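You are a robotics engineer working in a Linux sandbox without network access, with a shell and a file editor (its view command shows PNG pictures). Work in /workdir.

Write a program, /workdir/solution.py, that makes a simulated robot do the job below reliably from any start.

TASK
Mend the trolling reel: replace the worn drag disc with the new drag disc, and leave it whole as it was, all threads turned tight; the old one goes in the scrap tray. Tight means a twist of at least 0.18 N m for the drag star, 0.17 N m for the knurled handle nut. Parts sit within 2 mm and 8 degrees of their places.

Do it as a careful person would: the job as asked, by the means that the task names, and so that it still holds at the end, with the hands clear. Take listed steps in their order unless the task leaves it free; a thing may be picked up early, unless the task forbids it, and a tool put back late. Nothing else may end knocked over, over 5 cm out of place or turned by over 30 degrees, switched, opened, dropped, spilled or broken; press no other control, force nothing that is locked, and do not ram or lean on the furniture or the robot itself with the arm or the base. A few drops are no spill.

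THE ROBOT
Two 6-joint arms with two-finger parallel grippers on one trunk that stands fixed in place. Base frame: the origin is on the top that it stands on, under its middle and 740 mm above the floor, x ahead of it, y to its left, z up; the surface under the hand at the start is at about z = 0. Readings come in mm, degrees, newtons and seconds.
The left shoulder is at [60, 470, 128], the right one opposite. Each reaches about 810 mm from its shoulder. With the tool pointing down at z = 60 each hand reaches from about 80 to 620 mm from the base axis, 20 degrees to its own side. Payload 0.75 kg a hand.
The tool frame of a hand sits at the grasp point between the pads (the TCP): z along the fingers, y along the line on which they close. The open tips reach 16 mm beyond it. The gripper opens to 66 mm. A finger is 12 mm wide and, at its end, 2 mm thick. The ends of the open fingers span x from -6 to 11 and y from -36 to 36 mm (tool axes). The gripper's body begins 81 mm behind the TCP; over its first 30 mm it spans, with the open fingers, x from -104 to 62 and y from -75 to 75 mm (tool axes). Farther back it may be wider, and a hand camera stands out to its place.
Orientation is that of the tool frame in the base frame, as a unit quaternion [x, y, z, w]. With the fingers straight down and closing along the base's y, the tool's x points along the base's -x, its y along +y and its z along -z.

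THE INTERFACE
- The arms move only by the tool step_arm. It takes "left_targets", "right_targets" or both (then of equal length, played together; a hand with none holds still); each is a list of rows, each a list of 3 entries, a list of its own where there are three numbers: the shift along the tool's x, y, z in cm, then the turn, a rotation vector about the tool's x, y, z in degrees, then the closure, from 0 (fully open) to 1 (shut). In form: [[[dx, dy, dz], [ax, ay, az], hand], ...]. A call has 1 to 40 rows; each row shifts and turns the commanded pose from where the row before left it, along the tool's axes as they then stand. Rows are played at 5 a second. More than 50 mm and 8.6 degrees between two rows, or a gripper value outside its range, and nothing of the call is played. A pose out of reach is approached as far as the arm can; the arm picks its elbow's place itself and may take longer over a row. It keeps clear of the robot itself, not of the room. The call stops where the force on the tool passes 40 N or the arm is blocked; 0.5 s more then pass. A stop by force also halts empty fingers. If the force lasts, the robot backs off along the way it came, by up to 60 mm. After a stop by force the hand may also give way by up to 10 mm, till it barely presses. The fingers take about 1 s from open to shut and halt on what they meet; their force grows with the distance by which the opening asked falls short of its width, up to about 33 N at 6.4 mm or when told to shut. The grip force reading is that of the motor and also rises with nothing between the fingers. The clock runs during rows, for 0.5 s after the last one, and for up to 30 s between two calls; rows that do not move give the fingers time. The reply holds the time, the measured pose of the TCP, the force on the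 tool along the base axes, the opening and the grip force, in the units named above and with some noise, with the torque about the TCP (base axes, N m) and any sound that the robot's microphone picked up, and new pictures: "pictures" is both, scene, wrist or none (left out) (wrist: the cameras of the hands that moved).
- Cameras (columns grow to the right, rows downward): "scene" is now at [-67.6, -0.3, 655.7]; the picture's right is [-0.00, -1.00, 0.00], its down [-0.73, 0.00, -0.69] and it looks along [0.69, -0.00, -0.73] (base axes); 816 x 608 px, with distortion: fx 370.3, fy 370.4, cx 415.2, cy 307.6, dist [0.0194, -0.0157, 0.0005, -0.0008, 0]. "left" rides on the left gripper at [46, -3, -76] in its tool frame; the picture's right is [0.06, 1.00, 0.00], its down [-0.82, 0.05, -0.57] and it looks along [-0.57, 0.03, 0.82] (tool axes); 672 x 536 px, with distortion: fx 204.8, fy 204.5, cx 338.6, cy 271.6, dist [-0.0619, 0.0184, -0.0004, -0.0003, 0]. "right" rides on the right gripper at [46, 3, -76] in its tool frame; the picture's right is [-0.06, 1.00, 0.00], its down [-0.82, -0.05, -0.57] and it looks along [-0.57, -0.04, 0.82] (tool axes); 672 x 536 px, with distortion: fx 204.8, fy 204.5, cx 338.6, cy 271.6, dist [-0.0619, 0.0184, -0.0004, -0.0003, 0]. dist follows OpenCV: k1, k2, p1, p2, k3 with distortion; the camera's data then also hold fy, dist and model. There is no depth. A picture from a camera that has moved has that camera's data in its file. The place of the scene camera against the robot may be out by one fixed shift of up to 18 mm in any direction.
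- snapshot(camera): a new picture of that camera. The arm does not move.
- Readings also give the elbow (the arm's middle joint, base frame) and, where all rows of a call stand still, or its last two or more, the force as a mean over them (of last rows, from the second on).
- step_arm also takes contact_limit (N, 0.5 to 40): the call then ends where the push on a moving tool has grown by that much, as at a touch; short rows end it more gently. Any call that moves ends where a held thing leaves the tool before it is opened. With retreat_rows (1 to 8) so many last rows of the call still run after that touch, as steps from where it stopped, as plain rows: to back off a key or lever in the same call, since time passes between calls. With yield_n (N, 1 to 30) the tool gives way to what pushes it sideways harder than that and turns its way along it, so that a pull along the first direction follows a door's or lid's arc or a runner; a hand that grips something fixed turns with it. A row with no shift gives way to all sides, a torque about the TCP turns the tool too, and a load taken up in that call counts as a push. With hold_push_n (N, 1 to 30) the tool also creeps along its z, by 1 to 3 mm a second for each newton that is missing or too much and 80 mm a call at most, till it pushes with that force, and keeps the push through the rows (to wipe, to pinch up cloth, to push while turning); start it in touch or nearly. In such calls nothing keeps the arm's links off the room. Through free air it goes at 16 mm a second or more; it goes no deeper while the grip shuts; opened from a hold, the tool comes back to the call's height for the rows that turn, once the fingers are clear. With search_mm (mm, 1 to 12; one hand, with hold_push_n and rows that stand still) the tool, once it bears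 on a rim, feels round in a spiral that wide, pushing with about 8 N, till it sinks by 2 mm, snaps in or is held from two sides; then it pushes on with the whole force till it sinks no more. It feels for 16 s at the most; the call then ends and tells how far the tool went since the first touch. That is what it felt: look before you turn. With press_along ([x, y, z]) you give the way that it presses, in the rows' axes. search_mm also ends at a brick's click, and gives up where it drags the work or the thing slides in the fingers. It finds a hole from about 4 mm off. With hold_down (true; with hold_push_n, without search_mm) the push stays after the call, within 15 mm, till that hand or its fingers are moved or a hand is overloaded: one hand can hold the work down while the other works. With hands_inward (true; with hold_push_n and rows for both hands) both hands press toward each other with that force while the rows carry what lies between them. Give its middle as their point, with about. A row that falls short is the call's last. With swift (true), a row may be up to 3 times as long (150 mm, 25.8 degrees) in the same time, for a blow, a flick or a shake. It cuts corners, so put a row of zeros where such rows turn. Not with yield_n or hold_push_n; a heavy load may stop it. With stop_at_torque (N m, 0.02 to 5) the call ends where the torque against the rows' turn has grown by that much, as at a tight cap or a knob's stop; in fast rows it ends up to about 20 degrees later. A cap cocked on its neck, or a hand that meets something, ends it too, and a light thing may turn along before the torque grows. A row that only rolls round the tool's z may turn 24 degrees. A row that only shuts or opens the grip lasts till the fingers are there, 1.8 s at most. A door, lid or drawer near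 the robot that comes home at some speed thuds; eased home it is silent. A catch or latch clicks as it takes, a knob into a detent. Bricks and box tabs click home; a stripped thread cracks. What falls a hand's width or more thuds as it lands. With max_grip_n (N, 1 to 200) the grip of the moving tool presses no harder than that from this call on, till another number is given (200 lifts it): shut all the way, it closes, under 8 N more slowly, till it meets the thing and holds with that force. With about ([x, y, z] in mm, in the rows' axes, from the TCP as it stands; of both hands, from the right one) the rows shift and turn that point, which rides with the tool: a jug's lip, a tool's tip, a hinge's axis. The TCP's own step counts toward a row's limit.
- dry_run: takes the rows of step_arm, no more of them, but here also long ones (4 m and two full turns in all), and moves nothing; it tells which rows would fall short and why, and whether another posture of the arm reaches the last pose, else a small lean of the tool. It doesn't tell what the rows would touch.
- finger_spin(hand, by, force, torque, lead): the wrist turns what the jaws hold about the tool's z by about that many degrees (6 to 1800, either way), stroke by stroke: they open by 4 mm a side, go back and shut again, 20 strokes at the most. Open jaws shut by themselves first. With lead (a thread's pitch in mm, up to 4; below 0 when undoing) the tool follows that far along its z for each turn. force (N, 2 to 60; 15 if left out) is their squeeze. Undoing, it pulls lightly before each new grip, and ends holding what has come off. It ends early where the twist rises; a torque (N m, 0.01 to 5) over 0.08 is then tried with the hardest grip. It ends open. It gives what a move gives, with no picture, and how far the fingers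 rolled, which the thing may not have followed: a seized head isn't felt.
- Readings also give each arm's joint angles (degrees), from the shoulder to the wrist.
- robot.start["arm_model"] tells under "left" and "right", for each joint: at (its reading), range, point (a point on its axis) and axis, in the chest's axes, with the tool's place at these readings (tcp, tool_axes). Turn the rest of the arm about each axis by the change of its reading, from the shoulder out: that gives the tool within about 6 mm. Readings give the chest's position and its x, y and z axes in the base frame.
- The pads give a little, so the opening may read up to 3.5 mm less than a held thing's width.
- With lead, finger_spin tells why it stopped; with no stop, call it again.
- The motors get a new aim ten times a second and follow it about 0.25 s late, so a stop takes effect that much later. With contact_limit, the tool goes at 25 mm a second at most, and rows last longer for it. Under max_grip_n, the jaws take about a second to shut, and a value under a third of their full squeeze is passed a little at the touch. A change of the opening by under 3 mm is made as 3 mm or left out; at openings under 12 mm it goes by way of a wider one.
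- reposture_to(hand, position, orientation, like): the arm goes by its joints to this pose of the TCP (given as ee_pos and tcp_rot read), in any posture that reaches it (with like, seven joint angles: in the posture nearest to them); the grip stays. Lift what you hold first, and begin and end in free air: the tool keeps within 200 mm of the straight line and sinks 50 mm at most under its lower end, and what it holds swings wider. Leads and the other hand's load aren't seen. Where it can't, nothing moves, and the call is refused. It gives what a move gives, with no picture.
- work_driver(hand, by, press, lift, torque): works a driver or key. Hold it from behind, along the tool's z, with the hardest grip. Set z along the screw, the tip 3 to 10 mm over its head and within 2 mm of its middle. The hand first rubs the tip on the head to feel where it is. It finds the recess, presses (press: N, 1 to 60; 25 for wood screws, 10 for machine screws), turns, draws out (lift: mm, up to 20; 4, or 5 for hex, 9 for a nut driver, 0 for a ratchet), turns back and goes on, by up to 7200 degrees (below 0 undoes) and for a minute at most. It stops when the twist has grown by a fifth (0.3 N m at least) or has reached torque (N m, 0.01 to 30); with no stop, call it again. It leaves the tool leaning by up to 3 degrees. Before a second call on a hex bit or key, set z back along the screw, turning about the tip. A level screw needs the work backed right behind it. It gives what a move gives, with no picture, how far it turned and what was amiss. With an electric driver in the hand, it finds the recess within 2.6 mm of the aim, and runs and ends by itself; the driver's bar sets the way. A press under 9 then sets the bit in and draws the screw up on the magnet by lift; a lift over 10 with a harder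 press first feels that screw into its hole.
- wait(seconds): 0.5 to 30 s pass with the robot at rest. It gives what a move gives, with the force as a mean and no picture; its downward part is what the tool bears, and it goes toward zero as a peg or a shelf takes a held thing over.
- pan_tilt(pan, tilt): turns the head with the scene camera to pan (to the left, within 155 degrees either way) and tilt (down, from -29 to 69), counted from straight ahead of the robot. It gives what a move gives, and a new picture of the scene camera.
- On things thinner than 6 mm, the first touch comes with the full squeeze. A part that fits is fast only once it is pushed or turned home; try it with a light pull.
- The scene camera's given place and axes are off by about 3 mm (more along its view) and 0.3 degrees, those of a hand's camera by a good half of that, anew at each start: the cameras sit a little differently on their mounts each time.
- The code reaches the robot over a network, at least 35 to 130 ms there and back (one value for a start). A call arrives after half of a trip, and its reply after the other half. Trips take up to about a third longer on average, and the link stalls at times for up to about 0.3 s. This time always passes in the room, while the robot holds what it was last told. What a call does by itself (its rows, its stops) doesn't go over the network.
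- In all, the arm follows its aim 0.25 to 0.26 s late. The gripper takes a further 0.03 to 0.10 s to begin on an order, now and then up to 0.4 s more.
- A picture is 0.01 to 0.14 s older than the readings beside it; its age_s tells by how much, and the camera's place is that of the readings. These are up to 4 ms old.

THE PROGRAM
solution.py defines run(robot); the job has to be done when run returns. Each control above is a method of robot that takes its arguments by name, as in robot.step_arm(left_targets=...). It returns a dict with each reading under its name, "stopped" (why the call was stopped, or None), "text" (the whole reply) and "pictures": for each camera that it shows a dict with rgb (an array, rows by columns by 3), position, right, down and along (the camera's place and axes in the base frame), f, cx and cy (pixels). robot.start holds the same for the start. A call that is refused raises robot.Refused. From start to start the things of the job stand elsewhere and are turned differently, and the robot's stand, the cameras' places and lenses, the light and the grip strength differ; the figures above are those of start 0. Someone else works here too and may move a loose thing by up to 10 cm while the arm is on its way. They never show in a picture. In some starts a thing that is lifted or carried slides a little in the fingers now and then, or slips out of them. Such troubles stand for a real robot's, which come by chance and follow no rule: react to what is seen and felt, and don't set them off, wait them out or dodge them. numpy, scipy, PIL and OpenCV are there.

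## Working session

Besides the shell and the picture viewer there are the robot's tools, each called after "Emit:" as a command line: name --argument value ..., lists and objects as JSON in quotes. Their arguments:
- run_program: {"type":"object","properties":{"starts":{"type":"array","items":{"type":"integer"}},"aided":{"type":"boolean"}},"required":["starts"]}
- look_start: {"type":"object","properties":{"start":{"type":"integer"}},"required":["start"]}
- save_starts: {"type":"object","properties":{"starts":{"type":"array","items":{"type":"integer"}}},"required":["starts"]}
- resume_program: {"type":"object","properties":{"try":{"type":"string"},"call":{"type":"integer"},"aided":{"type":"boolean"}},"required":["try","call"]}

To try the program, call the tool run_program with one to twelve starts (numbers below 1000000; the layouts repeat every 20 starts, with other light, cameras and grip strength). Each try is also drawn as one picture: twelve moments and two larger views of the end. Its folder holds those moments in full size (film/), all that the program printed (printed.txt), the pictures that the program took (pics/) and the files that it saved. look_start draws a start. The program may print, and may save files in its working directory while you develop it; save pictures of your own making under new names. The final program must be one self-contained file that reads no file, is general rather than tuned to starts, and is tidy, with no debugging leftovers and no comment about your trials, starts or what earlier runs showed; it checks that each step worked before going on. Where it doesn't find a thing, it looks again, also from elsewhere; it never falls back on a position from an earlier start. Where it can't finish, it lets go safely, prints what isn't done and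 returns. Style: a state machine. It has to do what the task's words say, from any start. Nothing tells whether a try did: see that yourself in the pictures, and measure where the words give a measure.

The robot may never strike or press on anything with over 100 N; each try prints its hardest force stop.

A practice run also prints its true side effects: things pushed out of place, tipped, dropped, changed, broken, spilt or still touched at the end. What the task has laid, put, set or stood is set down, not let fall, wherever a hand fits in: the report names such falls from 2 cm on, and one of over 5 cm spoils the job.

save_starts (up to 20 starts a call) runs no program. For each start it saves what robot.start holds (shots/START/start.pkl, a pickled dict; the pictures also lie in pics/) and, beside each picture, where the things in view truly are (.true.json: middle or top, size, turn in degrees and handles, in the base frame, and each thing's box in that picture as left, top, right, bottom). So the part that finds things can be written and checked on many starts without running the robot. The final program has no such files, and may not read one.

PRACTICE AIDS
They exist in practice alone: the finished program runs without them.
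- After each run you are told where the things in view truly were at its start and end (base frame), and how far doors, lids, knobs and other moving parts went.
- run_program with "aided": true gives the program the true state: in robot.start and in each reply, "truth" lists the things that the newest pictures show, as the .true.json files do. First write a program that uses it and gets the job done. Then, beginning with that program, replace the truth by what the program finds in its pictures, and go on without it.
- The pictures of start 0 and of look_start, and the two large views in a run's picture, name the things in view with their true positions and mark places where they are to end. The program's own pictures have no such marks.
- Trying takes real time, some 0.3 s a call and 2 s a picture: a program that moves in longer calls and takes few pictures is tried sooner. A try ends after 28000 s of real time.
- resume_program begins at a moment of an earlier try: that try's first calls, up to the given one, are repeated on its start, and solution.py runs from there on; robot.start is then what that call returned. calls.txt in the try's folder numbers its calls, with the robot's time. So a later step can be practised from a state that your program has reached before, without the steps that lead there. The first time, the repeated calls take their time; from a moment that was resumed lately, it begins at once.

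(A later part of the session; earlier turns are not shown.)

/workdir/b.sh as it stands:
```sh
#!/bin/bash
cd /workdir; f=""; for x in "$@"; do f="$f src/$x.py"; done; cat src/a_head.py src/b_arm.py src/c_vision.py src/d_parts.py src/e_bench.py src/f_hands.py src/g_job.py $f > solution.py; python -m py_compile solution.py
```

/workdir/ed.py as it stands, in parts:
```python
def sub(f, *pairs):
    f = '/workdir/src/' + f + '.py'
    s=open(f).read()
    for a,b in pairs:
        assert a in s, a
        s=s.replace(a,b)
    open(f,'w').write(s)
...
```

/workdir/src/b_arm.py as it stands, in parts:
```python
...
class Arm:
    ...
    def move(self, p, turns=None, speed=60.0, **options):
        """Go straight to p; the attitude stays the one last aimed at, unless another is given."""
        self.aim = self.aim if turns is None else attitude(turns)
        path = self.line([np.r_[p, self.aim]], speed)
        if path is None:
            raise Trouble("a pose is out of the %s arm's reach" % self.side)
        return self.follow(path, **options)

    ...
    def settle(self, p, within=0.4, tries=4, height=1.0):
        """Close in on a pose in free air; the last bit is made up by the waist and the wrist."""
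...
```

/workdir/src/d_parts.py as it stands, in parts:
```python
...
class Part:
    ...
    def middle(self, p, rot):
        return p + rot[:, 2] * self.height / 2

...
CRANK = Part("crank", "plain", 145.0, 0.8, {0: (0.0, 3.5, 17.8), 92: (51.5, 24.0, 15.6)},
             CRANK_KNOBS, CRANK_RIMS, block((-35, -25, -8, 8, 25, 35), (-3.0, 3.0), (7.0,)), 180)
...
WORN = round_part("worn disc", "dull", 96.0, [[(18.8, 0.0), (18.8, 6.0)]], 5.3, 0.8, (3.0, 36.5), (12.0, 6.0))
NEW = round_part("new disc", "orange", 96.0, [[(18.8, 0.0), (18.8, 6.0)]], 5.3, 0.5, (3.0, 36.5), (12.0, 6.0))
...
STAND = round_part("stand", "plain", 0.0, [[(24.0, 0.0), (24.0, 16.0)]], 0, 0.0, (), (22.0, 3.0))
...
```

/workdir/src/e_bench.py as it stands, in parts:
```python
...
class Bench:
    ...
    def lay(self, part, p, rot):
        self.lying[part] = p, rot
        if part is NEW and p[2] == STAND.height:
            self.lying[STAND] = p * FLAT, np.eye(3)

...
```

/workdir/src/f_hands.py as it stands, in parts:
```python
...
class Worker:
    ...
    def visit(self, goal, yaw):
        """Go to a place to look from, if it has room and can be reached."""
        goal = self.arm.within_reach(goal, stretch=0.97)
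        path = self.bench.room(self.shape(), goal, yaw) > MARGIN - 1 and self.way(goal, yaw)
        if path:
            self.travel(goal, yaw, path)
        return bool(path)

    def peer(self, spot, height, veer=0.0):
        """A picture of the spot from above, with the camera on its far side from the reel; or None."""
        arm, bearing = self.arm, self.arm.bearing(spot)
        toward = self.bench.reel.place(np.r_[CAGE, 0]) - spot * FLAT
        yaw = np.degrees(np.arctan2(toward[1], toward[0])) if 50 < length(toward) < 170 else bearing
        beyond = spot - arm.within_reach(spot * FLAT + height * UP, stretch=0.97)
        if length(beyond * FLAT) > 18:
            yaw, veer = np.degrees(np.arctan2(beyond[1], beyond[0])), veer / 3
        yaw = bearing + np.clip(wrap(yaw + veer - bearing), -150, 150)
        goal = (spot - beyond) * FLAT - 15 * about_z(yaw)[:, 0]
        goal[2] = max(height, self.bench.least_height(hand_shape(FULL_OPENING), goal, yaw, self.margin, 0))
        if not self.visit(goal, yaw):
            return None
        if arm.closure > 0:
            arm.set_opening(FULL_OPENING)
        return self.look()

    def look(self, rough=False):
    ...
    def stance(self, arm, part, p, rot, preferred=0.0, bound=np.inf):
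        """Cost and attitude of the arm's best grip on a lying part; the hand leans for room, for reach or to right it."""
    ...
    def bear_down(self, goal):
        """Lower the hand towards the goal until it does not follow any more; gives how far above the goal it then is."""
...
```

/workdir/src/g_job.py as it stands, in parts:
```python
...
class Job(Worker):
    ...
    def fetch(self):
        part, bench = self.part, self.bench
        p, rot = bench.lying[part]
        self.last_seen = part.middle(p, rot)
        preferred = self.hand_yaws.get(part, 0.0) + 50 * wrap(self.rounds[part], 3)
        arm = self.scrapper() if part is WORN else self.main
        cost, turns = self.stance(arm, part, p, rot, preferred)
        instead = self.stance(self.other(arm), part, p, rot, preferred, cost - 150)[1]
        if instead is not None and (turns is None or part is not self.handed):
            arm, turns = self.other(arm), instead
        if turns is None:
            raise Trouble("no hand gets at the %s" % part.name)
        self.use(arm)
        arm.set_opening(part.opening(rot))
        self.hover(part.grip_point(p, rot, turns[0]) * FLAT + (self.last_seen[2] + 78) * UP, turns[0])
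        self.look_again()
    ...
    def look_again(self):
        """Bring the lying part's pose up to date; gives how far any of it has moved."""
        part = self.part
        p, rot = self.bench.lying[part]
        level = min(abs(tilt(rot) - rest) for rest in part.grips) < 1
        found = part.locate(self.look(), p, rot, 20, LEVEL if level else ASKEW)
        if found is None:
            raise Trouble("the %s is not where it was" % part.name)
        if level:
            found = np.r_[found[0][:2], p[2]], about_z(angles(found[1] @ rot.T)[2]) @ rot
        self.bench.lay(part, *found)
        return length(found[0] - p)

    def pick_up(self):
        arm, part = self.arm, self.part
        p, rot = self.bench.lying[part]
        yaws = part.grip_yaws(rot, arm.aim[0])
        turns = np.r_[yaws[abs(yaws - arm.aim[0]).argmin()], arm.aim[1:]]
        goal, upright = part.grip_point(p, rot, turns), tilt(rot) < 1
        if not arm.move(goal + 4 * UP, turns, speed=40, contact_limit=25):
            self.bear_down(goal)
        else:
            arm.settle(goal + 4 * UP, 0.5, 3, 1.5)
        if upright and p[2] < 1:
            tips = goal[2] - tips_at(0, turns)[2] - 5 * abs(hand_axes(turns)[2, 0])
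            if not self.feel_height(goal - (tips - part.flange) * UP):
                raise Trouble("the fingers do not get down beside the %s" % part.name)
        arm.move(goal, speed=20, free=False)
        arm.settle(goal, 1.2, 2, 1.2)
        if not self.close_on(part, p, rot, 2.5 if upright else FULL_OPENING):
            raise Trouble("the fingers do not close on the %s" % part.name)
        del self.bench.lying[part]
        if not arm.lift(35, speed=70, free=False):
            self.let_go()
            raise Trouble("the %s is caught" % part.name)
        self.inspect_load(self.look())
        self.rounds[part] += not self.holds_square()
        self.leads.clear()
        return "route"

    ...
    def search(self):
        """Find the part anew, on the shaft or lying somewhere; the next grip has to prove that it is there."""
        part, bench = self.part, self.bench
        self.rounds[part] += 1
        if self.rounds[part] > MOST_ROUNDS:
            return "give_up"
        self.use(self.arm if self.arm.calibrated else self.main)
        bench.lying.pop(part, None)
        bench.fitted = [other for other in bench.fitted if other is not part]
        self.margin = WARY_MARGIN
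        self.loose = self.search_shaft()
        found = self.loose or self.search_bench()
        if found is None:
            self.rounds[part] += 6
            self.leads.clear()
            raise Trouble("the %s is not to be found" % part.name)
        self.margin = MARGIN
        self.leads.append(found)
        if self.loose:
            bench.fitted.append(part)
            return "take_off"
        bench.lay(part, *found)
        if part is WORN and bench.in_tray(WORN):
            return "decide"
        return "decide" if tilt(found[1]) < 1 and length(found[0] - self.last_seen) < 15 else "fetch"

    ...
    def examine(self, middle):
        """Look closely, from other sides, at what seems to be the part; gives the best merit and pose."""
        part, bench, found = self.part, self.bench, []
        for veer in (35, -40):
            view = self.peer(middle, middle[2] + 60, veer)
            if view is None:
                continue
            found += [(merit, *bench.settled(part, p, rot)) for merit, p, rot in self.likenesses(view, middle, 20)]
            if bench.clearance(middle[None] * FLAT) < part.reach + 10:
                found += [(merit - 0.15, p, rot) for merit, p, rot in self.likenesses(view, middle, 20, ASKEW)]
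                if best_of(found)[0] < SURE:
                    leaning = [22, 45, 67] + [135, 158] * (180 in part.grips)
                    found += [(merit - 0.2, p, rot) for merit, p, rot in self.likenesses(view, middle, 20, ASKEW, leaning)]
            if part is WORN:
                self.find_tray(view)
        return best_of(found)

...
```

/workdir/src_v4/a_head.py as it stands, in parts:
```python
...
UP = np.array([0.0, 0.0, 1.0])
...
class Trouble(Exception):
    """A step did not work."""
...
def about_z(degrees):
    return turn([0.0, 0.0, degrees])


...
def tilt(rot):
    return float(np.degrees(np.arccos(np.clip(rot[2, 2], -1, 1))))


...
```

```bash
cd /workdir; cat src/d_parts.py; cat src/z_debug.py src/x15.py; cat r.sh sl.sh ed.py
```

```text
# ---------------------------------------------------------------- the loose parts


def tints(c):
    r, g, b = c[..., 0], c[..., 1], c[..., 2]
    total, span = r + g + b + 1e-3, c.max(-1) - c.min(-1)
    return {"red": (r > 0.46 * total) & (g - b < 0.25 * (r - b)),
            "yellow": (r - b > 0.1 * total) & (g - b > 0.55 * (r - b)),
            "orange": (r - b > 0.14 * total) & (g - b > 0.25 * (r - b)) & (g - b < 0.65 * (r - b)) & (total > 1.2),
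            "blue": b - r > 0.1 * total,
            "dull": (total < 1.9) & (span < 0.12 * total + 0.03) & (b - r < 0.05 * total),
            "black": (total < 1.55) & (span < 0.08 * total + 0.03),
            "plain": (span < 0.14 * total + 0.03) & (total > 0.6)}


LEVEL = (10, 10, 1.0, 0.3, 0.3, 8)
ASKEW = (10, 10, 2.5, 6, 6, 8)
IN_HAND = (5, 5, 2, 3, 3, 8)
ON_SHAFT = (1.0, 1.0, 1.0, 0.3, 0.3, 8)


class Part:
    """A loose part, in its own frame: the origin is the middle of its underside.

    seat: height of that underside on the reel; tips: height of the fingertips above it in a grip;
    grips: for each tilt (about x) in which it can lie, where the pads take it (x, z) and its width there;
    solids and rims: what gives its edges from above (underside and flank: from there); face: points that show its tint;
    period: the turn after which it looks the same (0 if round); odds: what a tilt adds to a likeness in a search.
    """

    def __init__(self, name, tint, seat, tips, grips, solids, rims, face, period=0):
        self.name, self.tint, self.seat, self.tips, self.grips = name, tint, seat, tips, grips
        self.solids, self.rims, self.face, self.period = solids, rims, face, period
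        self.underside, self.flank = (solids, [rim * [1, 1, 0, 1, 1, 1] for rim in rims]), []
        self.patches, self.odds = [(tint, face)], {}
        self.points = np.vstack([*(solid[::2] for solid in solids), *(rim[::3, :3] for rim in rims + self.underside[1])])
        self.height = self.points[:, 2].max()
        self.reach = np.linalg.norm(self.points[:, :2], axis=1).max()
        self.turns = self.tight = self.flange = 0.0

    def body(self, p, rot):
        return self.points @ rot.T + p

    def middle(self, p, rot):
        return p + rot[:, 2] * self.height / 2

    def grip(self, rot):
        return self.grips[min(self.grips, key=lambda rest: abs(rest - tilt(rot)))]

    def opening(self, rot):
        return min(FULL_OPENING, self.grip(rot)[2] + 16)

    def grip_point(self, p, rot, turns):
        """Where the TCP has to be for a grip, in that attitude, on the part at this pose."""
        x, z, _ = self.grip(rot)
        middle, axes = p + rot @ [x, 0.0, z], hand_axes(turns)
        lowest = self.body(p, rot)[:, 2].min() + min(self.tips, 1.0) + 5 * abs(axes[2, 0])
        depth = min(z - self.tips if tilt(rot) < 45 else 7.0, (lowest - middle[2]) / axes[2, 2])
        return tips_at(middle + depth * axes[:, 2], turns)

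    def grip_yaws(self, rot, preferred):
        """The yaws of the hand that fit the part in this pose."""
        if abs(tilt(rot) - 90) < (45 if self.period else 68):
            first, step = np.degrees(np.arctan2(rot[1, 2], rot[0, 2])), 180
        else:
            first, step = (heading(rot), self.period) if self.period else (preferred, 15)
        return wrap(first, step) + np.arange(-360, 361, step)

    def chain(self, view, p, rot, gap=2.0):
        """The edges that the view would show of the part at this pose, in the part's frame."""
        camera = rot.T @ (view.p - p), rot.T @ view.rot
        solids, rims = self.underside if camera[0][2] < 0 else (self.solids, self.rims)
        if solids and abs(camera[0][2] - self.height / 2) < (0.8 * abs(camera[0][1]) if self.flank else self.height / 2 + 5):
            rims = [rim * ([1, np.sign(camera[0][1]), 1] * 2) for rim in self.flank]
        return np.vstack([silhouette(view, solid, camera, gap) for solid in solids] + rims), camera

    def fit(self, view, p, rot, spread, reaches=(3, 2, 1.5)):
        """Fits the edges, from a pose near by; gives the pose, and for each point of them whether it was found."""
        pivot, x = self.middle(p, rot), np.zeros(6)

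        def pose(x):
            return pivot + x[:3] + turn(x[3:]) @ (p - pivot), turn(x[3:]) @ rot

        for reach in reaches:
            chain, camera = self.chain(view, *pose(x))
            points, pixels, normals = traced_edges(view, chain, camera)
            shown = view.shows(pixels)
            if shown.sum() < max(12, 0.35 * len(pixels)):
                return p, rot, np.zeros(len(pixels) + 1, bool)
            points, pixels, normals = points[shown], pixels[shown], normals[shown]
            offsets, change = sharpest_edges(view, pixels, normals, reach)
            edges, weight = pixels + normals * offsets[:, None], np.clip(change / 0.04, 0, 1)

            def residual(x):
                at, axes = pose(x)
                return ((view.project(points @ axes.T + at) - edges) * normals).sum(1) * weight

            x, _, errors = robust_fit(residual, spread, reach / 3, x)
        return *pose(x), (abs(errors) < 0.7 * weight) & (change > 0.02)

    def has_tint(self, view, p, rot):
        seen = []
        for tint, points in self.patches:
            pixels = view.project(points @ rot.T + p)
            seen.append(tints(view.sample(pixels[None])[0])[tint][view.shows(pixels)])
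        return len(seen[0]) > 0 and all(patch.mean() > 0.45 for patch in seen if len(patch))

    def locate(self, view, p, rot, radius, spread=LEVEL):
        """The pose of the part, within the radius of the given one and turned about as that is; or None."""
        veers = range(-15, 16, 5) if self.period or tilt(rot) > 20 else [0]
        merit, *pose = best_of(self.match(view, p, radius, [(np.zeros(3), about_z(veer) @ rot) for veer in veers], spread))
        return pose if merit > 0.8 else None

    def sight(self, view, spot, radius, rest=0, spread=LEVEL):
        """Likenesses (merit, position, axes) of the part, lying at that tilt and any yaw, at the spot's height."""
        spins = np.arange(4) * self.period / 4 if self.period and rest and rest not in self.grips else [0]
        yaws = range(0, 360 if rest % 180 else self.period or 1, 6 if self.period and len(spins) == 1 else 15)
        rots = [about_z(yaw) @ turn([rest, 0, 0]) @ about_z(spin) for yaw in yaws for spin in spins]
        poses = [(-self.middle(0, rot) * FLAT - self.body(0, rot)[:, 2].min() * UP, rot) for rot in rots]
        return self.match(view, spot, radius, poses, spread)

    def match(self, view, spot, radius, poses, spread):
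        found = []
        for score, p, rot in self.candidates(view, spot, radius, poses)[:4]:
            p, rot, edges = self.fit(view, p, rot, spread)
            found += [(score + edges.mean(), p, rot)] * self.has_tint(view, p, rot)
        return found

    def candidates(self, view, spot, radius, poses):
        """Where, within the radius, the picture's edges run as the part's would in one of the poses; the best first."""
        level, found = spot[2] + poses[0][0][2] + (self.face @ poses[0][1][2]).mean(), []
        steps = np.arange(-np.ceil((radius - 26) / 50), (radius + 24) / 50) * 50.0
        for tile in (spot + [dx, dy, 0] for dx in steps for dy in steps if np.hypot(dx, dy) < radius + 30):
            if (tile - view.p) @ view.rot[:, 2] < 0.4 * length(tile - view.p):
                continue
            gap = max(0.5, 0.8 * length(tile - view.p) / view.matrix[0, 0], self.reach / 60)
            half, span = int((self.reach + self.height) / gap) + 2, int(min(radius, 26) / gap) + 1
            axis = np.arange(-half - span, half + span + 1) * gap
            grid = np.stack([*np.meshgrid(tile[0] + axis, tile[1] + axis), np.full((len(axis),) * 2, level)], -1)
            pixels = view.project(grid)
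            free = (view.sample(pixels, view.free) > 0.99).astype(np.float32)
            patch = view.sample(pixels)
            if free.mean() < 0.2 or (tints(patch)[self.tint] * free).sum() * gap ** 2 < 0.4 * self.reach ** 2:
                continue
            field = edge_field(patch) * free[..., None]
            best = (0.0,)
            for offset, rot in poses:
                chain = self.chain(view, tile + offset, rot)[0]
                ends = [(chain[:, :3] + k * chain[:, 3:]) @ rot.T + tile + offset - view.p for k in (0, 0.05)]
                flat, ahead = (view.p[:2] + e[:, :2] * (level - view.p[2]) / e[:, 2:] - tile[:2] for e in ends)
                twice = 2 * np.arctan2(*(ahead - flat).T[::-1])
                cells = np.clip(np.round(flat / gap).astype(int) + half, 0, 2 * half)
                stamp = np.zeros((2 * half + 1, 2 * half + 1, 3), np.float32)
                np.add.at(stamp, (cells[:, 1], cells[:, 0]), np.c_[-np.cos(twice), -np.sin(twice), np.ones(len(twice))])
                count = cv2.matchTemplate(free, stamp[..., 2].copy(), cv2.TM_CCORR)
                score = cv2.matchTemplate(field, stamp[..., :2].copy(), cv2.TM_CCORR) / np.maximum(count, 0.6 * len(twice) + 1)
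                _, value, _, cell = cv2.minMaxLoc(score)
                if value > best[0]:
                    best = value, tile + offset + np.r_[(np.array(cell) - span) * gap, 0], rot
            if best[0] > 0.2:
                found.append(best)
        return sorted(found, key=lambda entry: -entry[0])


def best_of(likenesses):
    return max(likenesses, key=lambda entry: entry[0], default=(0.0, None, None))


def edge_field(patch):
    """Per pixel, the doubled angle of the colour gradient, as a vector of length up to one."""
    patch = cv2.GaussianBlur(np.sqrt(np.minimum(patch, 1.6) + 0.05), (0, 0), 0.8)
    gx, gy = (cv2.Sobel(patch, cv2.CV_32F, i, 1 - i, scale=1 / 8) for i in (1, 0))
    xx, yy, xy = ((a * b).mean(-1) for a, b in ((gx, gx), (gy, gy), (gx, gy)))
    return np.stack([xx - yy, 2 * xy], -1) / (xx + yy + 0.015 ** 2)[..., None]


def bore(radius, z):
    return [trace(ring(radius, z, n=28), 2.0)] if radius else []


def round_part(name, tint, seat, profiles, hole, tips, grip, face, rests=(0, 90)):
    return Part(name, tint, seat, tips, {rest: (0.0, *grip) for rest in rests},
                [lathe(profile, n=40) for profile in profiles], bore(hole, profiles[-1][-1][1]), ring(*face, n=24))


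STAR_ARM = [(9.6, -5.5), (25.6, -3.6), (28.3, 0.0), (25.6, 3.6)]
STAR_RIM = [about_z(60 * k + 30) @ [x, y, 9.0] for k in range(6) for x, y in STAR_ARM]
CRANK_RIMS = [trace([(x0, y, 5.2), (x1, y, 5.2)], 2.0, False) for x0, x1 in ((-40, -15), (15, 40)) for y in (-6.4, 6.4)]
CRANK_RIMS += [trace([(-x, -y, 7.0), (x, -y, 7.0), (x, y, 7.0), (-x, y, 7.0)], 1.0, margin=1.0) for x, y in ((11, 9.2), (4.2, 3.5))]
CRANK_KNOBS = [lathe([(4.0, 8.0), (6.8, 11.5), (8.4, 24.0), (5.6, 30.0)], (x, 0.0), 20) for x in (-51.5, 51.5)]

NUT = round_part("handle nut", "yellow", 152.0, [[(12.3, 0.0), (12.3, 12.0), (9.5, 16.0)]], 0, 3.5, (7.0, 23.5),
                 (7.0, 16.0), (0, 90, 180))
CRANK = Part("crank", "plain", 145.0, 0.8, {0: (0.0, 3.5, 17.8), 92: (51.5, 24.0, 15.6)},
             CRANK_KNOBS, CRANK_RIMS, block((-35, -25, -8, 8, 25, 35), (-3.0, 3.0), (7.0,)), 180)
STAR = Part("drag star", "plain", 134.0, 0.8, dict.fromkeys((0, 180), (0.0, 4.5, 55.0)), [],
            [trace(STAR_RIM, 1.5, margin=0.7), *bore(5.4, 9.0)], ring(15.0, 9.0, n=12)[1::2], 60)
SPACER = round_part("spacer sleeve", "plain", 122.0, [[(9.0, 0.0), (9.0, 12.0)]], 5.5, 1.0, (6.0, 16.8), (7.2, 12.0))
SPRING = round_part("spring stack", "blue", 114.0, [[(12.0, 0.0), (12.0, 8.0)]], 5.5, 0.5, (4.0, 22.8), (8.7, 8.0))
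COVER = round_part("gear cover", "red", 88.0, [[(27.0, 0.0), (27.0, 20.0), (25.0, 22.0)]], 9.7, 6.0, (11.0, 52.8),
                   (17.0, 22.0), (0, 90, 180))
PLATE = round_part("pressure plate", "plain", 102.0, [[(18.7, 0.0), (18.7, 4.0)], [(9.0, 4.0), (9.0, 12.0)]], 5.5, 5.0,
                   (8.5, 16.8), (14.0, 4.0), (0,))
WORN = round_part("worn disc", "dull", 96.0, [[(18.8, 0.0), (18.8, 6.0)]], 5.3, 0.8, (3.0, 36.5), (12.0, 6.0))
NEW = round_part("new disc", "orange", 96.0, [[(18.8, 0.0), (18.8, 6.0)]], 5.3, 0.5, (3.0, 36.5), (12.0, 6.0))

TRAY_RIM = np.vstack([ring(9.0, 22.0, (46 * x, 46 * y), 16)[4 * k:4 * k + 5 if k < 3 else None]
                      for k, (x, y) in enumerate(((1, 1), (-1, 1), (-1, -1), (1, -1)))])
TRAY = Part("scrap tray", "blue", 0.0, 0.0, {}, [np.vstack([TRAY_RIM, TRAY_RIM * [0.92, 0.92, 0]])], [],
            block((-50, 0, 50), (-50, 50), (20.0,)), 90)
STAND = round_part("stand", "plain", 0.0, [[(24.0, 0.0), (24.0, 16.0)]], 0, 0.0, (), (22.0, 3.0))
TRAY_FLOOR = 4.0

NUT.turns, NUT.tight = 6.3, 0.17
STAR.turns, STAR.tight = 3.0, 0.18
PLATE.flange = 4.0
PLATE.grips.update(dict.fromkeys((90, 180), (0.0, 2.0, 36.3)))
NUT.underside = NUT.solids, bore(4.0, 0.0)
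COVER.underside = COVER.solids, bore(9.7, 20.0)
PLATE.underside = PLATE.solids[:1], bore(5.5, 0.0)
STAR.underside = [], [STAR.rims[0] - [0, 0, 6, 0, 0, 0], trace(ring(11.0, 0.0, n=72), 1.0), *bore(6.2, 0.0)]
CRANK.flank = [trace([(x0, 6.4, z), (x0 + 40, 6.4, z)], 2.0, False) for x0 in (-54, 14) for z in (1.6, 5.0)]
CRANK.flank += [trace([(-11.2, 9.2, 0), (11.2, 9.2, 0), (11.2, 9.2, 7), (-11.2, 9.2, 7)], 1.5, margin=1.0)]
CRANK.patches += [("black", block((x - 3, x + 3), (-3, 3), (19, 25))) for x in (-51.5, 51.5)]
STAR.odds, CRANK.odds = {0: 0.1, 180: 0.29}, {0: 0.05, 92: 0.15}
PLATE.odds = WORN.odds = NEW.odds = {90: -0.3}
ABOVE_THE_DISC = [PLATE, COVER, SPRING, SPACER, STAR, CRANK, NUT]


# ================= debug hooks
import pickle, time, traceback, os
np.set_printoptions(precision=1, suppress=True, linewidth=220)
LOG = open('log.txt', 'w'); SHOTS = []; TRUTH = {}; CFG = dict(resume=None, state=None, stop=None)
NAMES = {'handle nut': 'knurled handle nut', 'crank': 'crank handle', 'spring stack': 'drag spring stack', 'worn disc': 'worn drag disc', 'new disc': 'new drag disc', 'stand': 'white stand'}
PARTS = {p.name: p for p in list(globals().values()) if isinstance(p, Part)}
def log(*a): print(*a, file=LOG, flush=True)
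class Proxy:
    def __init__(s, robot): s.r = robot; s.n = 0; s.start = robot.start; s.Refused = robot.Refused; s.t = 0
    def __getattr__(s, k):
        f = getattr(s.r, k)
        def g(*a, **kw):
            s.n += 1
            r = f(*a, **kw); s.t = r.get('time', s.t)
            odd = [l for l in r['text'].split('\n') if not l.startswith(('right_', 'left_', 'chest', 'head', 'time', 'left joints', 'right joints')) and k != 'snapshot' and 'changed by as much' not in l and not l.startswith('stops so far')]
            if odd: log('    TEXT', s.n, odd)
            if 'pictures' in r and r['pictures']:
                for t in r.get('truth') or []:
                    if 'centre' in t:
                        o = TRUTH.get(t['name']); TRUTH[t['name']] = t
                        if o and np.abs(np.subtract(o['centre'], t['centre'])).max() > 3 and not (JOB.part and NAMES.get(JOB.part.name, JOB.part.name) == t['name']): log('    MOVED', t['name'], o['centre'], t['centre'])
            return r
        return g
def truth(part):
    t = TRUTH.get(NAMES.get(part.name, part.name))
    return '' if t is None else 'true [%g %g %g] yaw %g tilt %g' % (*(np.array(t['centre'][:2]) + SHIFT), t['foot_top_z'][0], t['yaw'], t['tilt'])
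SHIFT = np.zeros(2)
def st(a):
    p, R = a.pose()
    return 'p %s lean %s yaw %.1f w %.1f f %s tw %.2f%s' % (p, a.attitude()[1:], a.yaw(), a.width, a.force, a.twist, ' STOP' if a.reply['stopped'] else '')
def hook(cls, name, after):
    f = getattr(cls, name)
    def g(self, *a, **k):
        r = f(self, *a, **k); after(self, r, *a, **k); return r
    setattr(cls, name, g)
def shot(job, v, *a, **k):
    a = job.arm
    SHOTS.append(dict(tag='%d %s %s' % (job.robot.n, STATE, job.part.name.split()[0] if job.part else ''), rgb=v.rgb, position=v.p, right=v.rot[:, 0], down=v.rot[:, 1], along=v.rot[:, 2], f=v.matrix[0, 0], fy=v.matrix[1, 1], cx=v.matrix[0, 2], cy=v.matrix[1, 2], dist=v.dist, hand=a.pose(), width=a.width, q=a.q, mount=a.calibration.mounted(), truth=dict(TRUTH), side=a.side, bench=flat(job.bench, set()), reel=(job.bench.reel.foot, job.bench.reel.yaw), load=a.load and a.load.name, hold=a.hold, part=job.part and job.part.name))
hook(Worker, 'look', shot)
def fitlog(reel, r, view, p, rough=False):
    if r is not None:
        dR = r[1] @ view.rot.T; e = r[0] + dR @ (p - view.p) - p
        log('    reel #%d at' % len(SHOTS), p - reel.foot, 'innov', e, angles(dR), 'sd %.1f' % np.sqrt(np.trace(r[2][:3, :3])))
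hook(Reel, 'fit', fitlog)
SCORES = []
hook(Part, 'candidates', lambda s, r, *a, **k: SCORES.__setitem__(slice(None), ['%.2f' % c[0] for c in r[:4]] + ['|']))
hook(Part, 'fit', lambda s, r, *a, **k: SCORES.append('%.2f' % r[2].mean()))
hook(Part, 'locate', lambda s, r, view, middle, rot, radius, *a, **k: log('    locate #%d' % (len(SHOTS) - 1), s.name, 'r', radius, *(('at', r[0], 'off', r[0] - middle, 'rot', angles(r[1])) if r else ('NONE',)), *SCORES, truth(s)))
def pose_text(m, p, rot): return 'none' if p is None else '%.2f %s tilt %.0f yaw %.0f' % (m, p, tilt(rot), heading(rot))
hook(Job, 'likenesses', lambda s, r, view, spot, radius, spread=LEVEL, tilts=None: log('    likeliest #%d' % (len(SHOTS) - 1), spot, radius, 'leaning' if tilts else 'askew' * (spread is ASKEW), pose_text(*best_of(r)), truth(s.part)))
hook(Job, 'search_shaft', lambda s, r: log('    on shaft #%d' % (len(SHOTS) - 1), r and r[0], *SCORES, truth(s.part)))
hook(Job, 'search_bench', lambda s, r: log('  FOUND', r and pose_text(0, *r), truth(s.part)))
hook(Job, 'find_tray', lambda s, r, v: log('    tray', r, s.bench.lying[TRAY][0], truth(TRAY)))
hook(Worker, 'best_place', lambda s, r, *a: log('  place', *r))
hook(Worker, 'inspect_load', lambda s, r, *a: log('    hold', s.arm.hold[0], angles(DOWN @ s.arm.hold[1])))
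hook(Worker, 'close_on', lambda s, r, part, p, rot, *a: log('  close', r, WIDTH, 'err', s.arm.pose()[0] - part.grip_point(p, rot, s.arm.aim), st(s.arm)))
hook(Worker, 'bear_down', lambda s, r, p, *a, **k: log('  bear above %.1f' % r, 'err', s.arm.pose()[0] - p, st(s.arm)))
hook(Arm, 'set_opening', lambda s, r, w, **k: w == 0 and WIDTH.__setitem__(0, s.width)); WIDTH = [0]
hook(Worker, 'comes_away', lambda s, r: log('  pull', r, st(s.arm)))
hook(Arm, 'roll', lambda s, r, deg, *a, **k: s.load and log('  roll %.0f' % deg, st(s), 'idle %.2f' % np.mean(s.idle_twists or [0])))
def flat(o, seen):
    if isinstance(o, Proxy): return ('__robot',)
    if isinstance(o, Part): return ('__part', o.name)
    if type(o).__module__ == Arm.__module__ and not isinstance(o, type):
        if id(o) in seen: return ('__ref', id(o))
        seen.add(id(o)); return ('__obj', type(o).__name__, id(o), {k: flat(v, seen) for k, v in o.__dict__.items() if k != 'reply'})
    if isinstance(o, dict): return ('__dict', type(o).__name__, [(flat(k, seen), flat(v, seen)) for k, v in o.items()])
    if isinstance(o, (list, tuple)): return ('__seq', type(o).__name__, [flat(v, seen) for v in o])
    return o
def unflat(o, robot, made):
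    if not isinstance(o, tuple): return o
    u = lambda v: unflat(v, robot, made)
    if o[0] == '__robot': return robot
    if o[0] == '__part': return PARTS[o[1]]
    if o[0] == '__ref': return made[o[1]]
    if o[0] == '__obj':
        x = made[o[2]] = globals()[o[1]].__new__(globals()[o[1]]); x.__dict__.update({k: u(v) for k, v in o[3].items()}); return x
    if o[0] == '__dict':
        import collections
        return (collections.Counter if o[1] == 'Counter' else dict)({u(k): u(v) for k, v in o[2]})
    return dict(list=list, tuple=tuple)[o[1]](u(v) for v in o[2])
STATE = ''; JOB = None
class Halt(BaseException): pass
def state_hook(name):
    f = getattr(Job, name)
    def g(self):
        global STATE
        STATE = name
        if name not in ('decide', 'route'):
            log('== %s %s [%s] call %d t %.0f' % (name, self.part.name if self.part else '', self.arm.side if self.arm else '', self.robot.n, self.robot.t))
            os.makedirs('ck', exist_ok=True); pickle.dump((name, flat(self, set())), open('ck/%d.pkl' % self.robot.n, 'wb'))
            if self.bench and 'knurled handle nut' in START: SHIFT[:] = self.bench.reel.foot[:2] - START['knurled handle nut']['centre'][:2]
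            if CFG['stop'] and CFG['stop'](self, name): raise Halt
        try:
            if CFG.get('before'): CFG['before'](self, name)
            return f(self)
        except (Trouble, self.robot.Refused) as e:
            log('  RAISED', repr(e), st(self.arm) if self.arm else ''); raise
    setattr(Job, name, g)
def run(robot):
    global JOB, START
    for n in list(vars(Job)):
        if n in 'survey decide take_off route park hand_over scrap fetch pick_up put_on screw withdraw press_home finish search give_up recover inspect'.split(): state_hook(n)
    robot = Proxy(robot)
    START = {t['name']: t for t in robot.start.get('truth') or [] if 'centre' in t}; TRUTH.update(START)
    try:
        if CFG['resume']:
            path, n = CFG['resume']; state, o = pickle.load(open('/workdir/runs/%s/ck/%d.pkl' % (path, n), 'rb')); robot.n = n
            START = {t['name']: t for t in pickle.load(open('/workdir/shots/%d/start.pkl' % (int(path.split('start')[1]) % 20), 'rb')).get('truth') or [] if 'centre' in t}
            JOB = unflat(o, robot, {})
            for a in JOB.arms: a.read(robot.start)
            JOB.run(CFG['state'] or state)
        else:
            JOB = Job(robot); JOB.run()
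    except Halt: pass
    except Exception: log(traceback.format_exc()); print(traceback.format_exc()[-90:])
    finally:
        log('END call', robot.n, 't', robot.t); pickle.dump(SHOTS, open('shots.pkl', 'wb'))
# throw-away: let parts fall on their way without telling the program
RNG = np.random.default_rng(int(time.time() * 1000) % 2 ** 31)
DROP = dict(chance=0.25, budget=None, load=None, done={}, only=None)
_follow = Arm.follow
def follow(self, path, *a, **k):
    if self.load is not DROP['load']:
        DROP['load'] = self.load
        ok = self.load and DROP['done'].get(self.load, 0) < 1 and (DROP['only'] is None or self.load.name in DROP['only'])
        DROP['budget'] = RNG.integers(1, 22) if ok and RNG.random() < DROP['chance'] else None
    if self.load and DROP['budget'] is not None and len(path) > 2 and STATE not in ('screw',):
        if DROP['budget'] <= len(path):
            _follow(self, path[:DROP['budget']], still=0); part = self.load
            log('  DROP', part.name, 'at', self.held()[0] - JOB.bench.reel.foot); DROP['done'][part] = 1; DROP['budget'] = None
            self.robot.step_arm(**{self.side + '_targets': [[[0, 0, 0], [0, 0, 0], max(0, 1 - (self.grip + 8) / 66)]] * 3})
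            self.play([], still=5)
            return False
        DROP['budget'] -= len(path)
    return _follow(self, path, *a, **k)
Arm.follow = follow
#!/bin/bash
# usage: r.sh run call [state] [stop-expression] [extra files]
cd /workdir
echo "CFG.update(resume=('$1', $2), state=${3:-None}, stop=lambda job, name: ${4:-False})" > src/y_cfg.py
./b.sh z_debug y_cfg "${@:5}"
#!/bin/bash
# short log: states, drops, finds, troubles
grep -h '^== \|DROP\|FOUND\|RAISED\|on shaft\|TEXT\|MOVED\|END\|Error' /workdir/runs/$1/log.txt | grep -v "heard: snap\|the torque" | awk '/^== (take_off|park|fetch|pick_up|put_on|withdraw|screw|press_home|hand_over|scrap|recover)/{s=s" "$2":"$3; next} {if(s!="")print "  .."s; s=""; print}' | cut -c1-${2:-170}
def sub(f, *pairs):
    f = '/workdir/src/' + f + '.py'
    s=open(f).read()
    for a,b in pairs:
        assert a in s, a
        s=s.replace(a,b)
    open(f,'w').write(s)
def between(f, start, end, new):
    f = '/workdir/src/' + f + '.py'
    s=open(f).read()
    i=s.index(start); j=s.index(end, i + 1) if end else len(s)
    open(f,'w').write(s[:i]+new+s[j:])
```

```bash
cd /workdir; cp -r src src_v5; cat > e12.py <<'EOF'
from ed import *
sub('f_hands', ('''        if not self.visit(goal, yaw):
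            return None
        if arm.closure > 0:''', '''        try:
            if not self.visit(goal, yaw):
                return None
        except (Trouble, self.robot.Refused):
            return None
        if arm.closure > 0:'''))
sub('g_job',
 ("self.rounds[part] += 6", "self.rounds[part] += 9"),
 ('''        if not arm.move(goal + 4 * UP, turns, speed=40, contact_limit=25):
            self.bear_down(goal)
        else:
            arm.settle(goal + 4 * UP, 0.5, 3, 1.5)
''', '''        if arm.move(goal + 4 * UP, turns, speed=40, contact_limit=25):
            arm.settle(goal + 4 * UP, 0.5, 3, 1.5)
        elif self.bear_down(goal) > 6:
            raise Trouble("something is in the fingers' way")
'''),
 ('''                raise Trouble("the fingers do not get down beside the %s" % part.name)
''', '''                raise Trouble("the fingers do not get down beside the %s" % part.name)
        elif self.leads and p[2] != STAND.height:
            goal[2] += max(-4.0, self.bear_down(goal) + 0.7)
'''),
 ('''        if found is None:
            raise Trouble("the %s is not where it was" % part.name)
''', '''        if found is None and self.leads:
            return 0.0
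        if found is None:
            raise Trouble("the %s is not where it was" % part.name)
'''),
 ('''        self.last_seen = part.middle(p, rot)
        preferred =''', '''        self.last_seen = part.middle(p, rot)
        if part is CRANK and tilt(rot) > 20:
            rot = min(rot, rot @ about_z(180), key=lambda end: min(self.stance(arm, part, p, end)[0] for arm in self.arms))
            bench.lay(part, p, rot)
        preferred ='''),
 ("(merit - 0.15, p, rot)", "(merit - 0.1, p, rot)"),
 ("(merit - 0.2, p, rot)", "(merit - 0.12, p, rot)"),
)
sub('d_parts', ("PLATE.odds = WORN.odds = NEW.odds = {90: -0.3}", "PLATE.odds = WORN.odds = NEW.odds = {90: -0.3, 180: -0.3}"))
EOF
python e12.py && ./b.sh z_debug; cat v_layouts.txt | head -30
```

```text
== 0 [299.6, 292.8, 323.9] [300.5, -469.7, 324.1] [-0.2, 46.6] [-6.760e+01 -3.000e-01  6.557e+02]
    crank handle [300.0, 200.0, 160.0] [120.0, 19.0, 30.0] -90.0 [145.0, 175.0]
    drag spring stack [300.0, 200.0, 118.0] [24.0, 23.0, 8.0] -90.0 [114.0, 122.0]
    drag star [300.0, 200.0, 138.0] [57.0, 50.0, 9.0] -90.0 [134.0, 143.0]
    gear cover [300.0, 200.0, 99.0] [54.0, 53.0, 22.0] -90.0 [88.0, 110.0]
    knurled handle nut [300.0, 200.0, 160.0] [25.0, 25.0, 16.0] -90.0 [152.0, 168.0]
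    leaflet [613.0, 183.0, 133.0] [420.0, 193.0, 265.0] -98.0 [0.0, 265.0]
    new drag disc [262.0, 64.0, 19.0] [38.0, 36.0, 6.0] -88.0 [16.0, 22.0]
    scrap tray [372.0, -72.0, 4.0] [98.0, 98.0] -106.0 None
    white stand [262.0, 64.0, 8.0] [48.0, 48.0, 16.0] -88.0 [0.0, 16.0]
== 1 [261.0, 125.7, 323.3] [308.6, -172.7, 323.5] [-24.8, 50.4] [-80.  -36.9 649.8]
    crank handle [250.0, 50.0, 160.0] [120.0, 19.0, 30.0] -90.0 [145.0, 175.0]
    drag spring stack [250.0, 50.0, 118.0] [24.0, 23.0, 8.0] -90.0 [114.0, 122.0]
    drag star [250.0, 50.0, 138.0] [57.0, 50.0, 9.0] -90.0 [134.0, 143.0]
    gear cover [250.0, 50.0, 99.0] [54.0, 53.0, 22.0] -90.0 [88.0, 110.0]
    knurled handle nut [250.0, 50.0, 160.0] [25.0, 25.0, 16.0] -90.0 [152.0, 168.0]
    leaflet [593.0, 63.0, 133.0] [420.0, 193.0, 265.0] -107.0 [0.0, 265.0]
    new drag disc [205.0, -83.0, 19.0] [38.0, 36.0, 6.0] -85.0 [16.0, 22.0]
    scrap tray [196.0, -238.0, 11.0] [110.0, 110.0, 22.0] -97.0 [0.0, 22.0]
    white stand [205.0, -83.0, 8.0] [48.0, 48.0, 16.0] -85.0 [0.0, 16.0]
== 2 [322.3, 326.2, 324.3] [300.3, -470.1, 324.4] [3.2, 55.9] [-78.9   4.6 641.6]
    crank handle [200.0, 100.0, 160.0] [120.0, 19.0, 30.0] -90.0 [145.0, 175.0]
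    drag spring stack [200.0, 100.0, 118.0] [24.0, 23.0, 8.0] -90.0 [114.0, 122.0]
    drag star [200.0, 100.0, 138.0] [57.0, 50.0, 9.0] -90.0 [134.0, 143.0]
    gear cover [200.0, 100.0, 99.0] [54.0, 53.0, 22.0] -90.0 [88.0, 110.0]
    knurled handle nut [200.0, 100.0, 160.0] [25.0, 25.0, 16.0] -90.0 [152.0, 168.0]
    leaflet [568.0, 118.0, 133.0] [420.0, 193.0, 265.0] -106.0 [0.0, 265.0]
    new drag disc [161.0, -95.0, 19.0] [38.0, 36.0, 6.0] -74.0 [16.0, 22.0]
    reel grease tub [620.0, -420.0, 23.0] [60.0, 58.0, 45.0] -90.0 [0.0, 45.0]
    scrap tray [328.0, -52.0, 4.0] [98.0, 98.0] -64.0 None
```

Emit:
run_program --starts '[15,16,17,18,48,49,50,51]' --aided true

```text
start 15: the program ran to its end; ended at 1017 s after 702 calls; force stops 0; side effects: none; picture: runs/033_start15/film.png
truly, at the start (base frame, mm): new drag disc middle [277.0, 30.0, 19.0], turned -72.0 degrees; drag spring stack middle [300.0, 150.0, 118.0], turned -90.0 degrees; crank handle middle [300.0, 150.0, 160.0], turned -90.0 degrees; gear cover middle [300.0, 150.0, 99.0], turned -90.0 degrees; drag star middle [300.0, 150.0, 138.0], turned -90.0 degrees; knurled handle nut middle [300.0, 150.0, 160.0], turned -90.0 degrees; scrap tray top [406.0, -125.0, 4.0], turned -115.0 degrees; leaflet middle [586.0, 225.0, 133.0], turned -73.0 degrees; white stand middle [277.0, 30.0, 8.0], turned -72.0 degrees
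truly, at the end (base frame, mm): drag spring stack middle [300.0, 150.0, 118.0], turned -90.0 degrees; crank handle middle [300.0, 150.0, 160.0], turned -90.0 degrees; gear cover middle [300.0, 150.0, 99.0], turned -91.0 degrees; drag star middle [300.0, 150.0, 138.0], turned -15.0 degrees; knurled handle nut middle [300.0, 150.0, 160.0], turned -54.0 degrees; worn drag disc middle [410.0, -123.0, 7.0], turned -70.0 degrees; scrap tray top [406.0, -125.0, 4.0], turned -115.0 degrees; leaflet middle [586.0, 225.0, 133.0], turned -73.0 degrees; scrap tray middle [406.0, -125.0, 11.0], turned -115.0 degrees
The new drag disc is fitted, the threads are tight and the worn disc lies in the scrap tray.

start 16: the program ran to its end; ended at 970 s after 690 calls; force stops 0; side effects: none; picture: runs/033_start16/film.png
truly, at the start (base frame, mm): new drag disc middle [335.0, -20.0, 19.0], turned -120.0 degrees; drag spring stack middle [250.0, 150.0, 118.0], turned -90.0 degrees; crank handle middle [250.0, 150.0, 160.0], turned -90.0 degrees; gear cover middle [250.0, 150.0, 99.0], turned -90.0 degrees; drag star middle [250.0, 150.0, 138.0], turned -90.0 degrees; knurled handle nut middle [250.0, 150.0, 160.0], turned -90.0 degrees; scrap tray top [331.0, -164.0, 4.0], turned -94.0 degrees; leaflet middle [558.0, 119.0, 133.0], turned -85.0 degrees; scrap tray middle [331.0, -164.0, 11.0], turned -94.0 degrees; white stand middle [335.0, -20.0, 8.0], turned -120.0 degrees
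truly, at the end (base frame, mm): drag spring stack middle [250.0, 150.0, 118.0], turned -89.0 degrees; crank handle middle [250.0, 150.0, 160.0], turned -91.0 degrees; gear cover middle [250.0, 150.0, 99.0], turned -91.0 degrees; drag star middle [250.0, 150.0, 138.0], turned -24.0 degrees; knurled handle nut middle [250.0, 150.0, 160.0], turned -106.0 degrees; worn drag disc middle [334.0, -165.0, 7.0], turned -91.0 degrees; scrap tray top [331.0, -164.0, 4.0], turned -94.0 degrees; scrap tray middle [331.0, -164.0, 11.0], turned -94.0 degrees
The new drag disc is fitted, the threads are tight and the worn disc lies in the scrap tray.

start 17: the program ran to its end; ended at 1031 s after 688 calls; force stops 0; side effects: none; picture: runs/033_start17/film.png
truly, at the start (base frame, mm): new drag disc middle [231.0, -84.0, 19.0], turned -57.0 degrees; drag spring stack middle [250.0, 100.0, 118.0], turned -90.0 degrees; crank handle middle [250.0, 100.0, 160.0], turned -90.0 degrees; gear cover middle [250.0, 100.0, 99.0], turned -90.0 degrees; drag star middle [250.0, 100.0, 138.0], turned -90.0 degrees; knurled handle nut middle [250.0, 100.0, 160.0], turned -90.0 degrees; scrap tray top [348.0, -133.0, 4.0], turned -76.0 degrees; leaflet middle [588.0, 163.0, 133.0], turned -91.0 degrees; white stand middle [231.0, -84.0, 8.0], turned -57.0 degrees
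truly, at the end (base frame, mm): drag spring stack middle [250.0, 100.0, 118.0], turned -93.0 degrees; crank handle middle [250.0, 100.0, 160.0], turned -90.0 degrees; gear cover middle [250.0, 100.0, 99.0], turned -90.0 degrees; drag star middle [250.0, 100.0, 138.0], turned -31.0 degrees; knurled handle nut middle [250.0, 100.0, 160.0], turned -28.0 degrees; worn drag disc middle [348.0, -134.0, 7.0], turned -91.0 degrees; scrap tray top [348.0, -133.0, 4.0], turned -76.0 degrees; scrap tray middle [348.0, -133.0, 11.0], turned -76.0 degrees; reel grease tub middle [670.0, -420.0, 23.0], turned -90.0 degrees
The new drag disc is fitted, the threads are tight and the worn disc lies in the scrap tray.

start 18: the program ran to its end; ended at 1282 s after 760 calls; force stops 0; side effects: none; picture: runs/033_start18/film.png
truly, at the start (base frame, mm): new drag disc middle [278.0, -32.0, 19.0], turned -102.0 degrees; drag spring stack middle [300.0, 100.0, 118.0], turned -90.0 degrees; crank handle middle [300.0, 100.0, 160.0], turned -90.0 degrees; gear cover middle [300.0, 100.0, 99.0], turned -90.0 degrees; drag star middle [300.0, 100.0, 138.0], turned -90.0 degrees; knurled handle nut middle [300.0, 100.0, 160.0], turned -90.0 degrees; scrap tray top [388.0, -68.0, 4.0], turned 97.0 degrees; white stand middle [278.0, -32.0, 8.0], turned -102.0 degrees; leaflet middle [635.0, 95.0, 133.0], turned -110.0 degrees; scrap tray middle [388.0, -68.0, 11.0], turned 97.0 degrees
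truly, at the end (base frame, mm): drag spring stack middle [300.0, 100.0, 118.0], turned -90.0 degrees; crank handle middle [300.0, 100.0, 160.0], turned 89.0 degrees; gear cover middle [300.0, 100.0, 99.0], turned -90.0 degrees; drag star middle [300.0, 100.0, 138.0], turned -18.0 degrees; knurled handle nut middle [300.0, 100.0, 160.0], turned -47.0 degrees; worn drag disc middle [390.0, -68.0, 7.0], turned -88.0 degrees; scrap tray top [388.0, -68.0, 4.0], turned 97.0 degrees
The new drag disc is fitted, the threads are tight and the worn disc lies in the scrap tray.

start 48: the program ran to its end; ended at 962 s after 688 calls; force stops 0; side effects: none; picture: runs/033_start48/film.png
truly, at the start (base frame, mm): new drag disc middle [228.0, -31.0, 19.0], turned -102.0 degrees; drag spring stack middle [300.0, 150.0, 118.0], turned -90.0 degrees; crank handle middle [300.0, 150.0, 160.0], turned -90.0 degrees; gear cover middle [300.0, 150.0, 99.0], turned -90.0 degrees; drag star middle [300.0, 150.0, 138.0], turned -90.0 degrees; knurled handle nut middle [300.0, 150.0, 160.0], turned -90.0 degrees; scrap tray top [390.0, -96.0, 4.0], turned -71.0 degrees; leaflet middle [579.0, 279.0, 133.0], turned -84.0 degrees
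truly, at the end (base frame, mm): drag spring stack middle [300.0, 150.0, 118.0], turned -90.0 degrees; crank handle middle [300.0, 150.0, 160.0], turned -91.0 degrees; gear cover middle [300.0, 150.0, 99.0], turned -90.0 degrees; drag star middle [300.0, 150.0, 138.0], turned -18.0 degrees; knurled handle nut middle [300.0, 150.0, 160.0], turned -34.0 degrees; worn drag disc middle [392.0, -96.0, 7.0], turned -71.0 degrees; scrap tray top [390.0, -96.0, 4.0], turned -71.0 degrees; leaflet middle [579.0, 279.0, 133.0], turned -84.0 degrees
The new drag disc is fitted, the threads are tight and the worn disc lies in the scrap tray.

start 49: the program ran to its end; ended at 1064 s after 708 calls; force stops 0; side effects: none; picture: runs/033_start49/film.png
truly, at the start (base frame, mm): new drag disc middle [264.0, -45.0, 19.0], turned -76.0 degrees; drag spring stack middle [300.0, 150.0, 118.0], turned -90.0 degrees; crank handle middle [300.0, 150.0, 160.0], turned -90.0 degrees; gear cover middle [300.0, 150.0, 99.0], turned -90.0 degrees; drag star middle [300.0, 150.0, 138.0], turned -90.0 degrees; knurled handle nut middle [300.0, 150.0, 160.0], turned -90.0 degrees; scrap tray top [294.0, -149.0, 4.0], turned -90.0 degrees; white stand middle [264.0, -45.0, 8.0], turned -76.0 degrees
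truly, at the end (base frame, mm): drag spring stack middle [300.0, 150.0, 118.0], turned -106.0 degrees; crank handle middle [300.0, 150.0, 160.0], turned -90.0 degrees; gear cover middle [300.0, 150.0, 99.0], turned -91.0 degrees; drag star middle [300.0, 150.0, 138.0], turned -18.0 degrees; knurled handle nut middle [300.0, 150.0, 160.0], turned -39.0 degrees; worn drag disc middle [296.0, -146.0, 7.0], turned -90.0 degrees; scrap tray top [294.0, -149.0, 4.0], turned -90.0 degrees; scrap tray middle [294.0, -149.0, 11.0], turned -90.0 degrees
The new drag disc is fitted, the threads are tight and the worn disc lies in the scrap tray.

start 50: the program ran to its end; ended at 1016 s after 734 calls; force stops 0; side effects: none; picture: runs/033_start50/film.png
truly, at the start (base frame, mm): new drag disc middle [325.0, -32.0, 19.0], turned -87.0 degrees; drag spring stack middle [300.0, 150.0, 118.0], turned -90.0 degrees; crank handle middle [300.0, 150.0, 160.0], turned -90.0 degrees; gear cover middle [300.0, 150.0, 99.0], turned -90.0 degrees; drag star middle [300.0, 150.0, 138.0], turned -90.0 degrees; knurled handle nut middle [300.0, 150.0, 160.0], turned -90.0 degrees; scrap tray top [305.0, -153.0, 4.0], turned -109.0 degrees; leaflet middle [657.0, 202.0, 133.0], turned -74.0 degrees; white stand middle [325.0, -32.0, 8.0], turned -87.0 degrees
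truly, at the end (base frame, mm): drag spring stack middle [300.0, 150.0, 118.0], turned -90.0 degrees; crank handle middle [300.0, 150.0, 160.0], turned -91.0 degrees; gear cover middle [300.0, 150.0, 99.0], turned -38.0 degrees; drag star middle [300.0, 150.0, 138.0], turned -18.0 degrees; knurled handle nut middle [300.0, 150.0, 160.0], turned -32.0 degrees; worn drag disc middle [307.0, -155.0, 7.0], turned -71.0 degrees; scrap tray top [305.0, -153.0, 4.0], turned -109.0 degrees; scrap tray middle [305.0, -153.0, 11.0], turned -109.0 degrees
The new drag disc is fitted, the threads are tight and the worn disc lies in the scrap tray.

start 51: the program ran to its end; ended at 1089 s after 774 calls; force stops 0; side effects: none; picture: runs/033_start51/film.png
truly, at the start (base frame, mm): new drag disc middle [187.0, -70.0, 19.0], turned -57.0 degrees; drag spring stack middle [250.0, 100.0, 118.0], turned -90.0 degrees; crank handle middle [250.0, 100.0, 160.0], turned -90.0 degrees; gear cover middle [250.0, 100.0, 99.0], turned -90.0 degrees; drag star middle [250.0, 100.0, 138.0], turned -90.0 degrees; knurled handle nut middle [250.0, 100.0, 160.0], turned -90.0 degrees; scrap tray top [334.0, -64.0, 4.0], turned -72.0 degrees; leaflet middle [562.0, 67.0, 133.0], turned -102.0 degrees; scrap tray middle [334.0, -64.0, 11.0], turned -72.0 degrees; white stand middle [187.0, -70.0, 8.0], turned -57.0 degrees
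truly, at the end (base frame, mm): drag spring stack middle [250.0, 100.0, 118.0], turned -91.0 degrees; crank handle middle [250.0, 100.0, 160.0], turned -89.0 degrees; gear cover middle [250.0, 100.0, 99.0], turned -90.0 degrees; drag star middle [250.0, 100.0, 138.0], turned -28.0 degrees; knurled handle nut middle [250.0, 100.0, 160.0], turned -68.0 degrees; worn drag disc middle [336.0, -61.0, 7.0], turned -106.0 degrees; scrap tray top [334.0, -64.0, 4.0], turned -72.0 degrees; reel grease tub middle [670.0, -420.0, 23.0], turned -90.0 degrees
The new drag disc is fitted, the threads are tight and the worn disc lies in the scrap tray.
```

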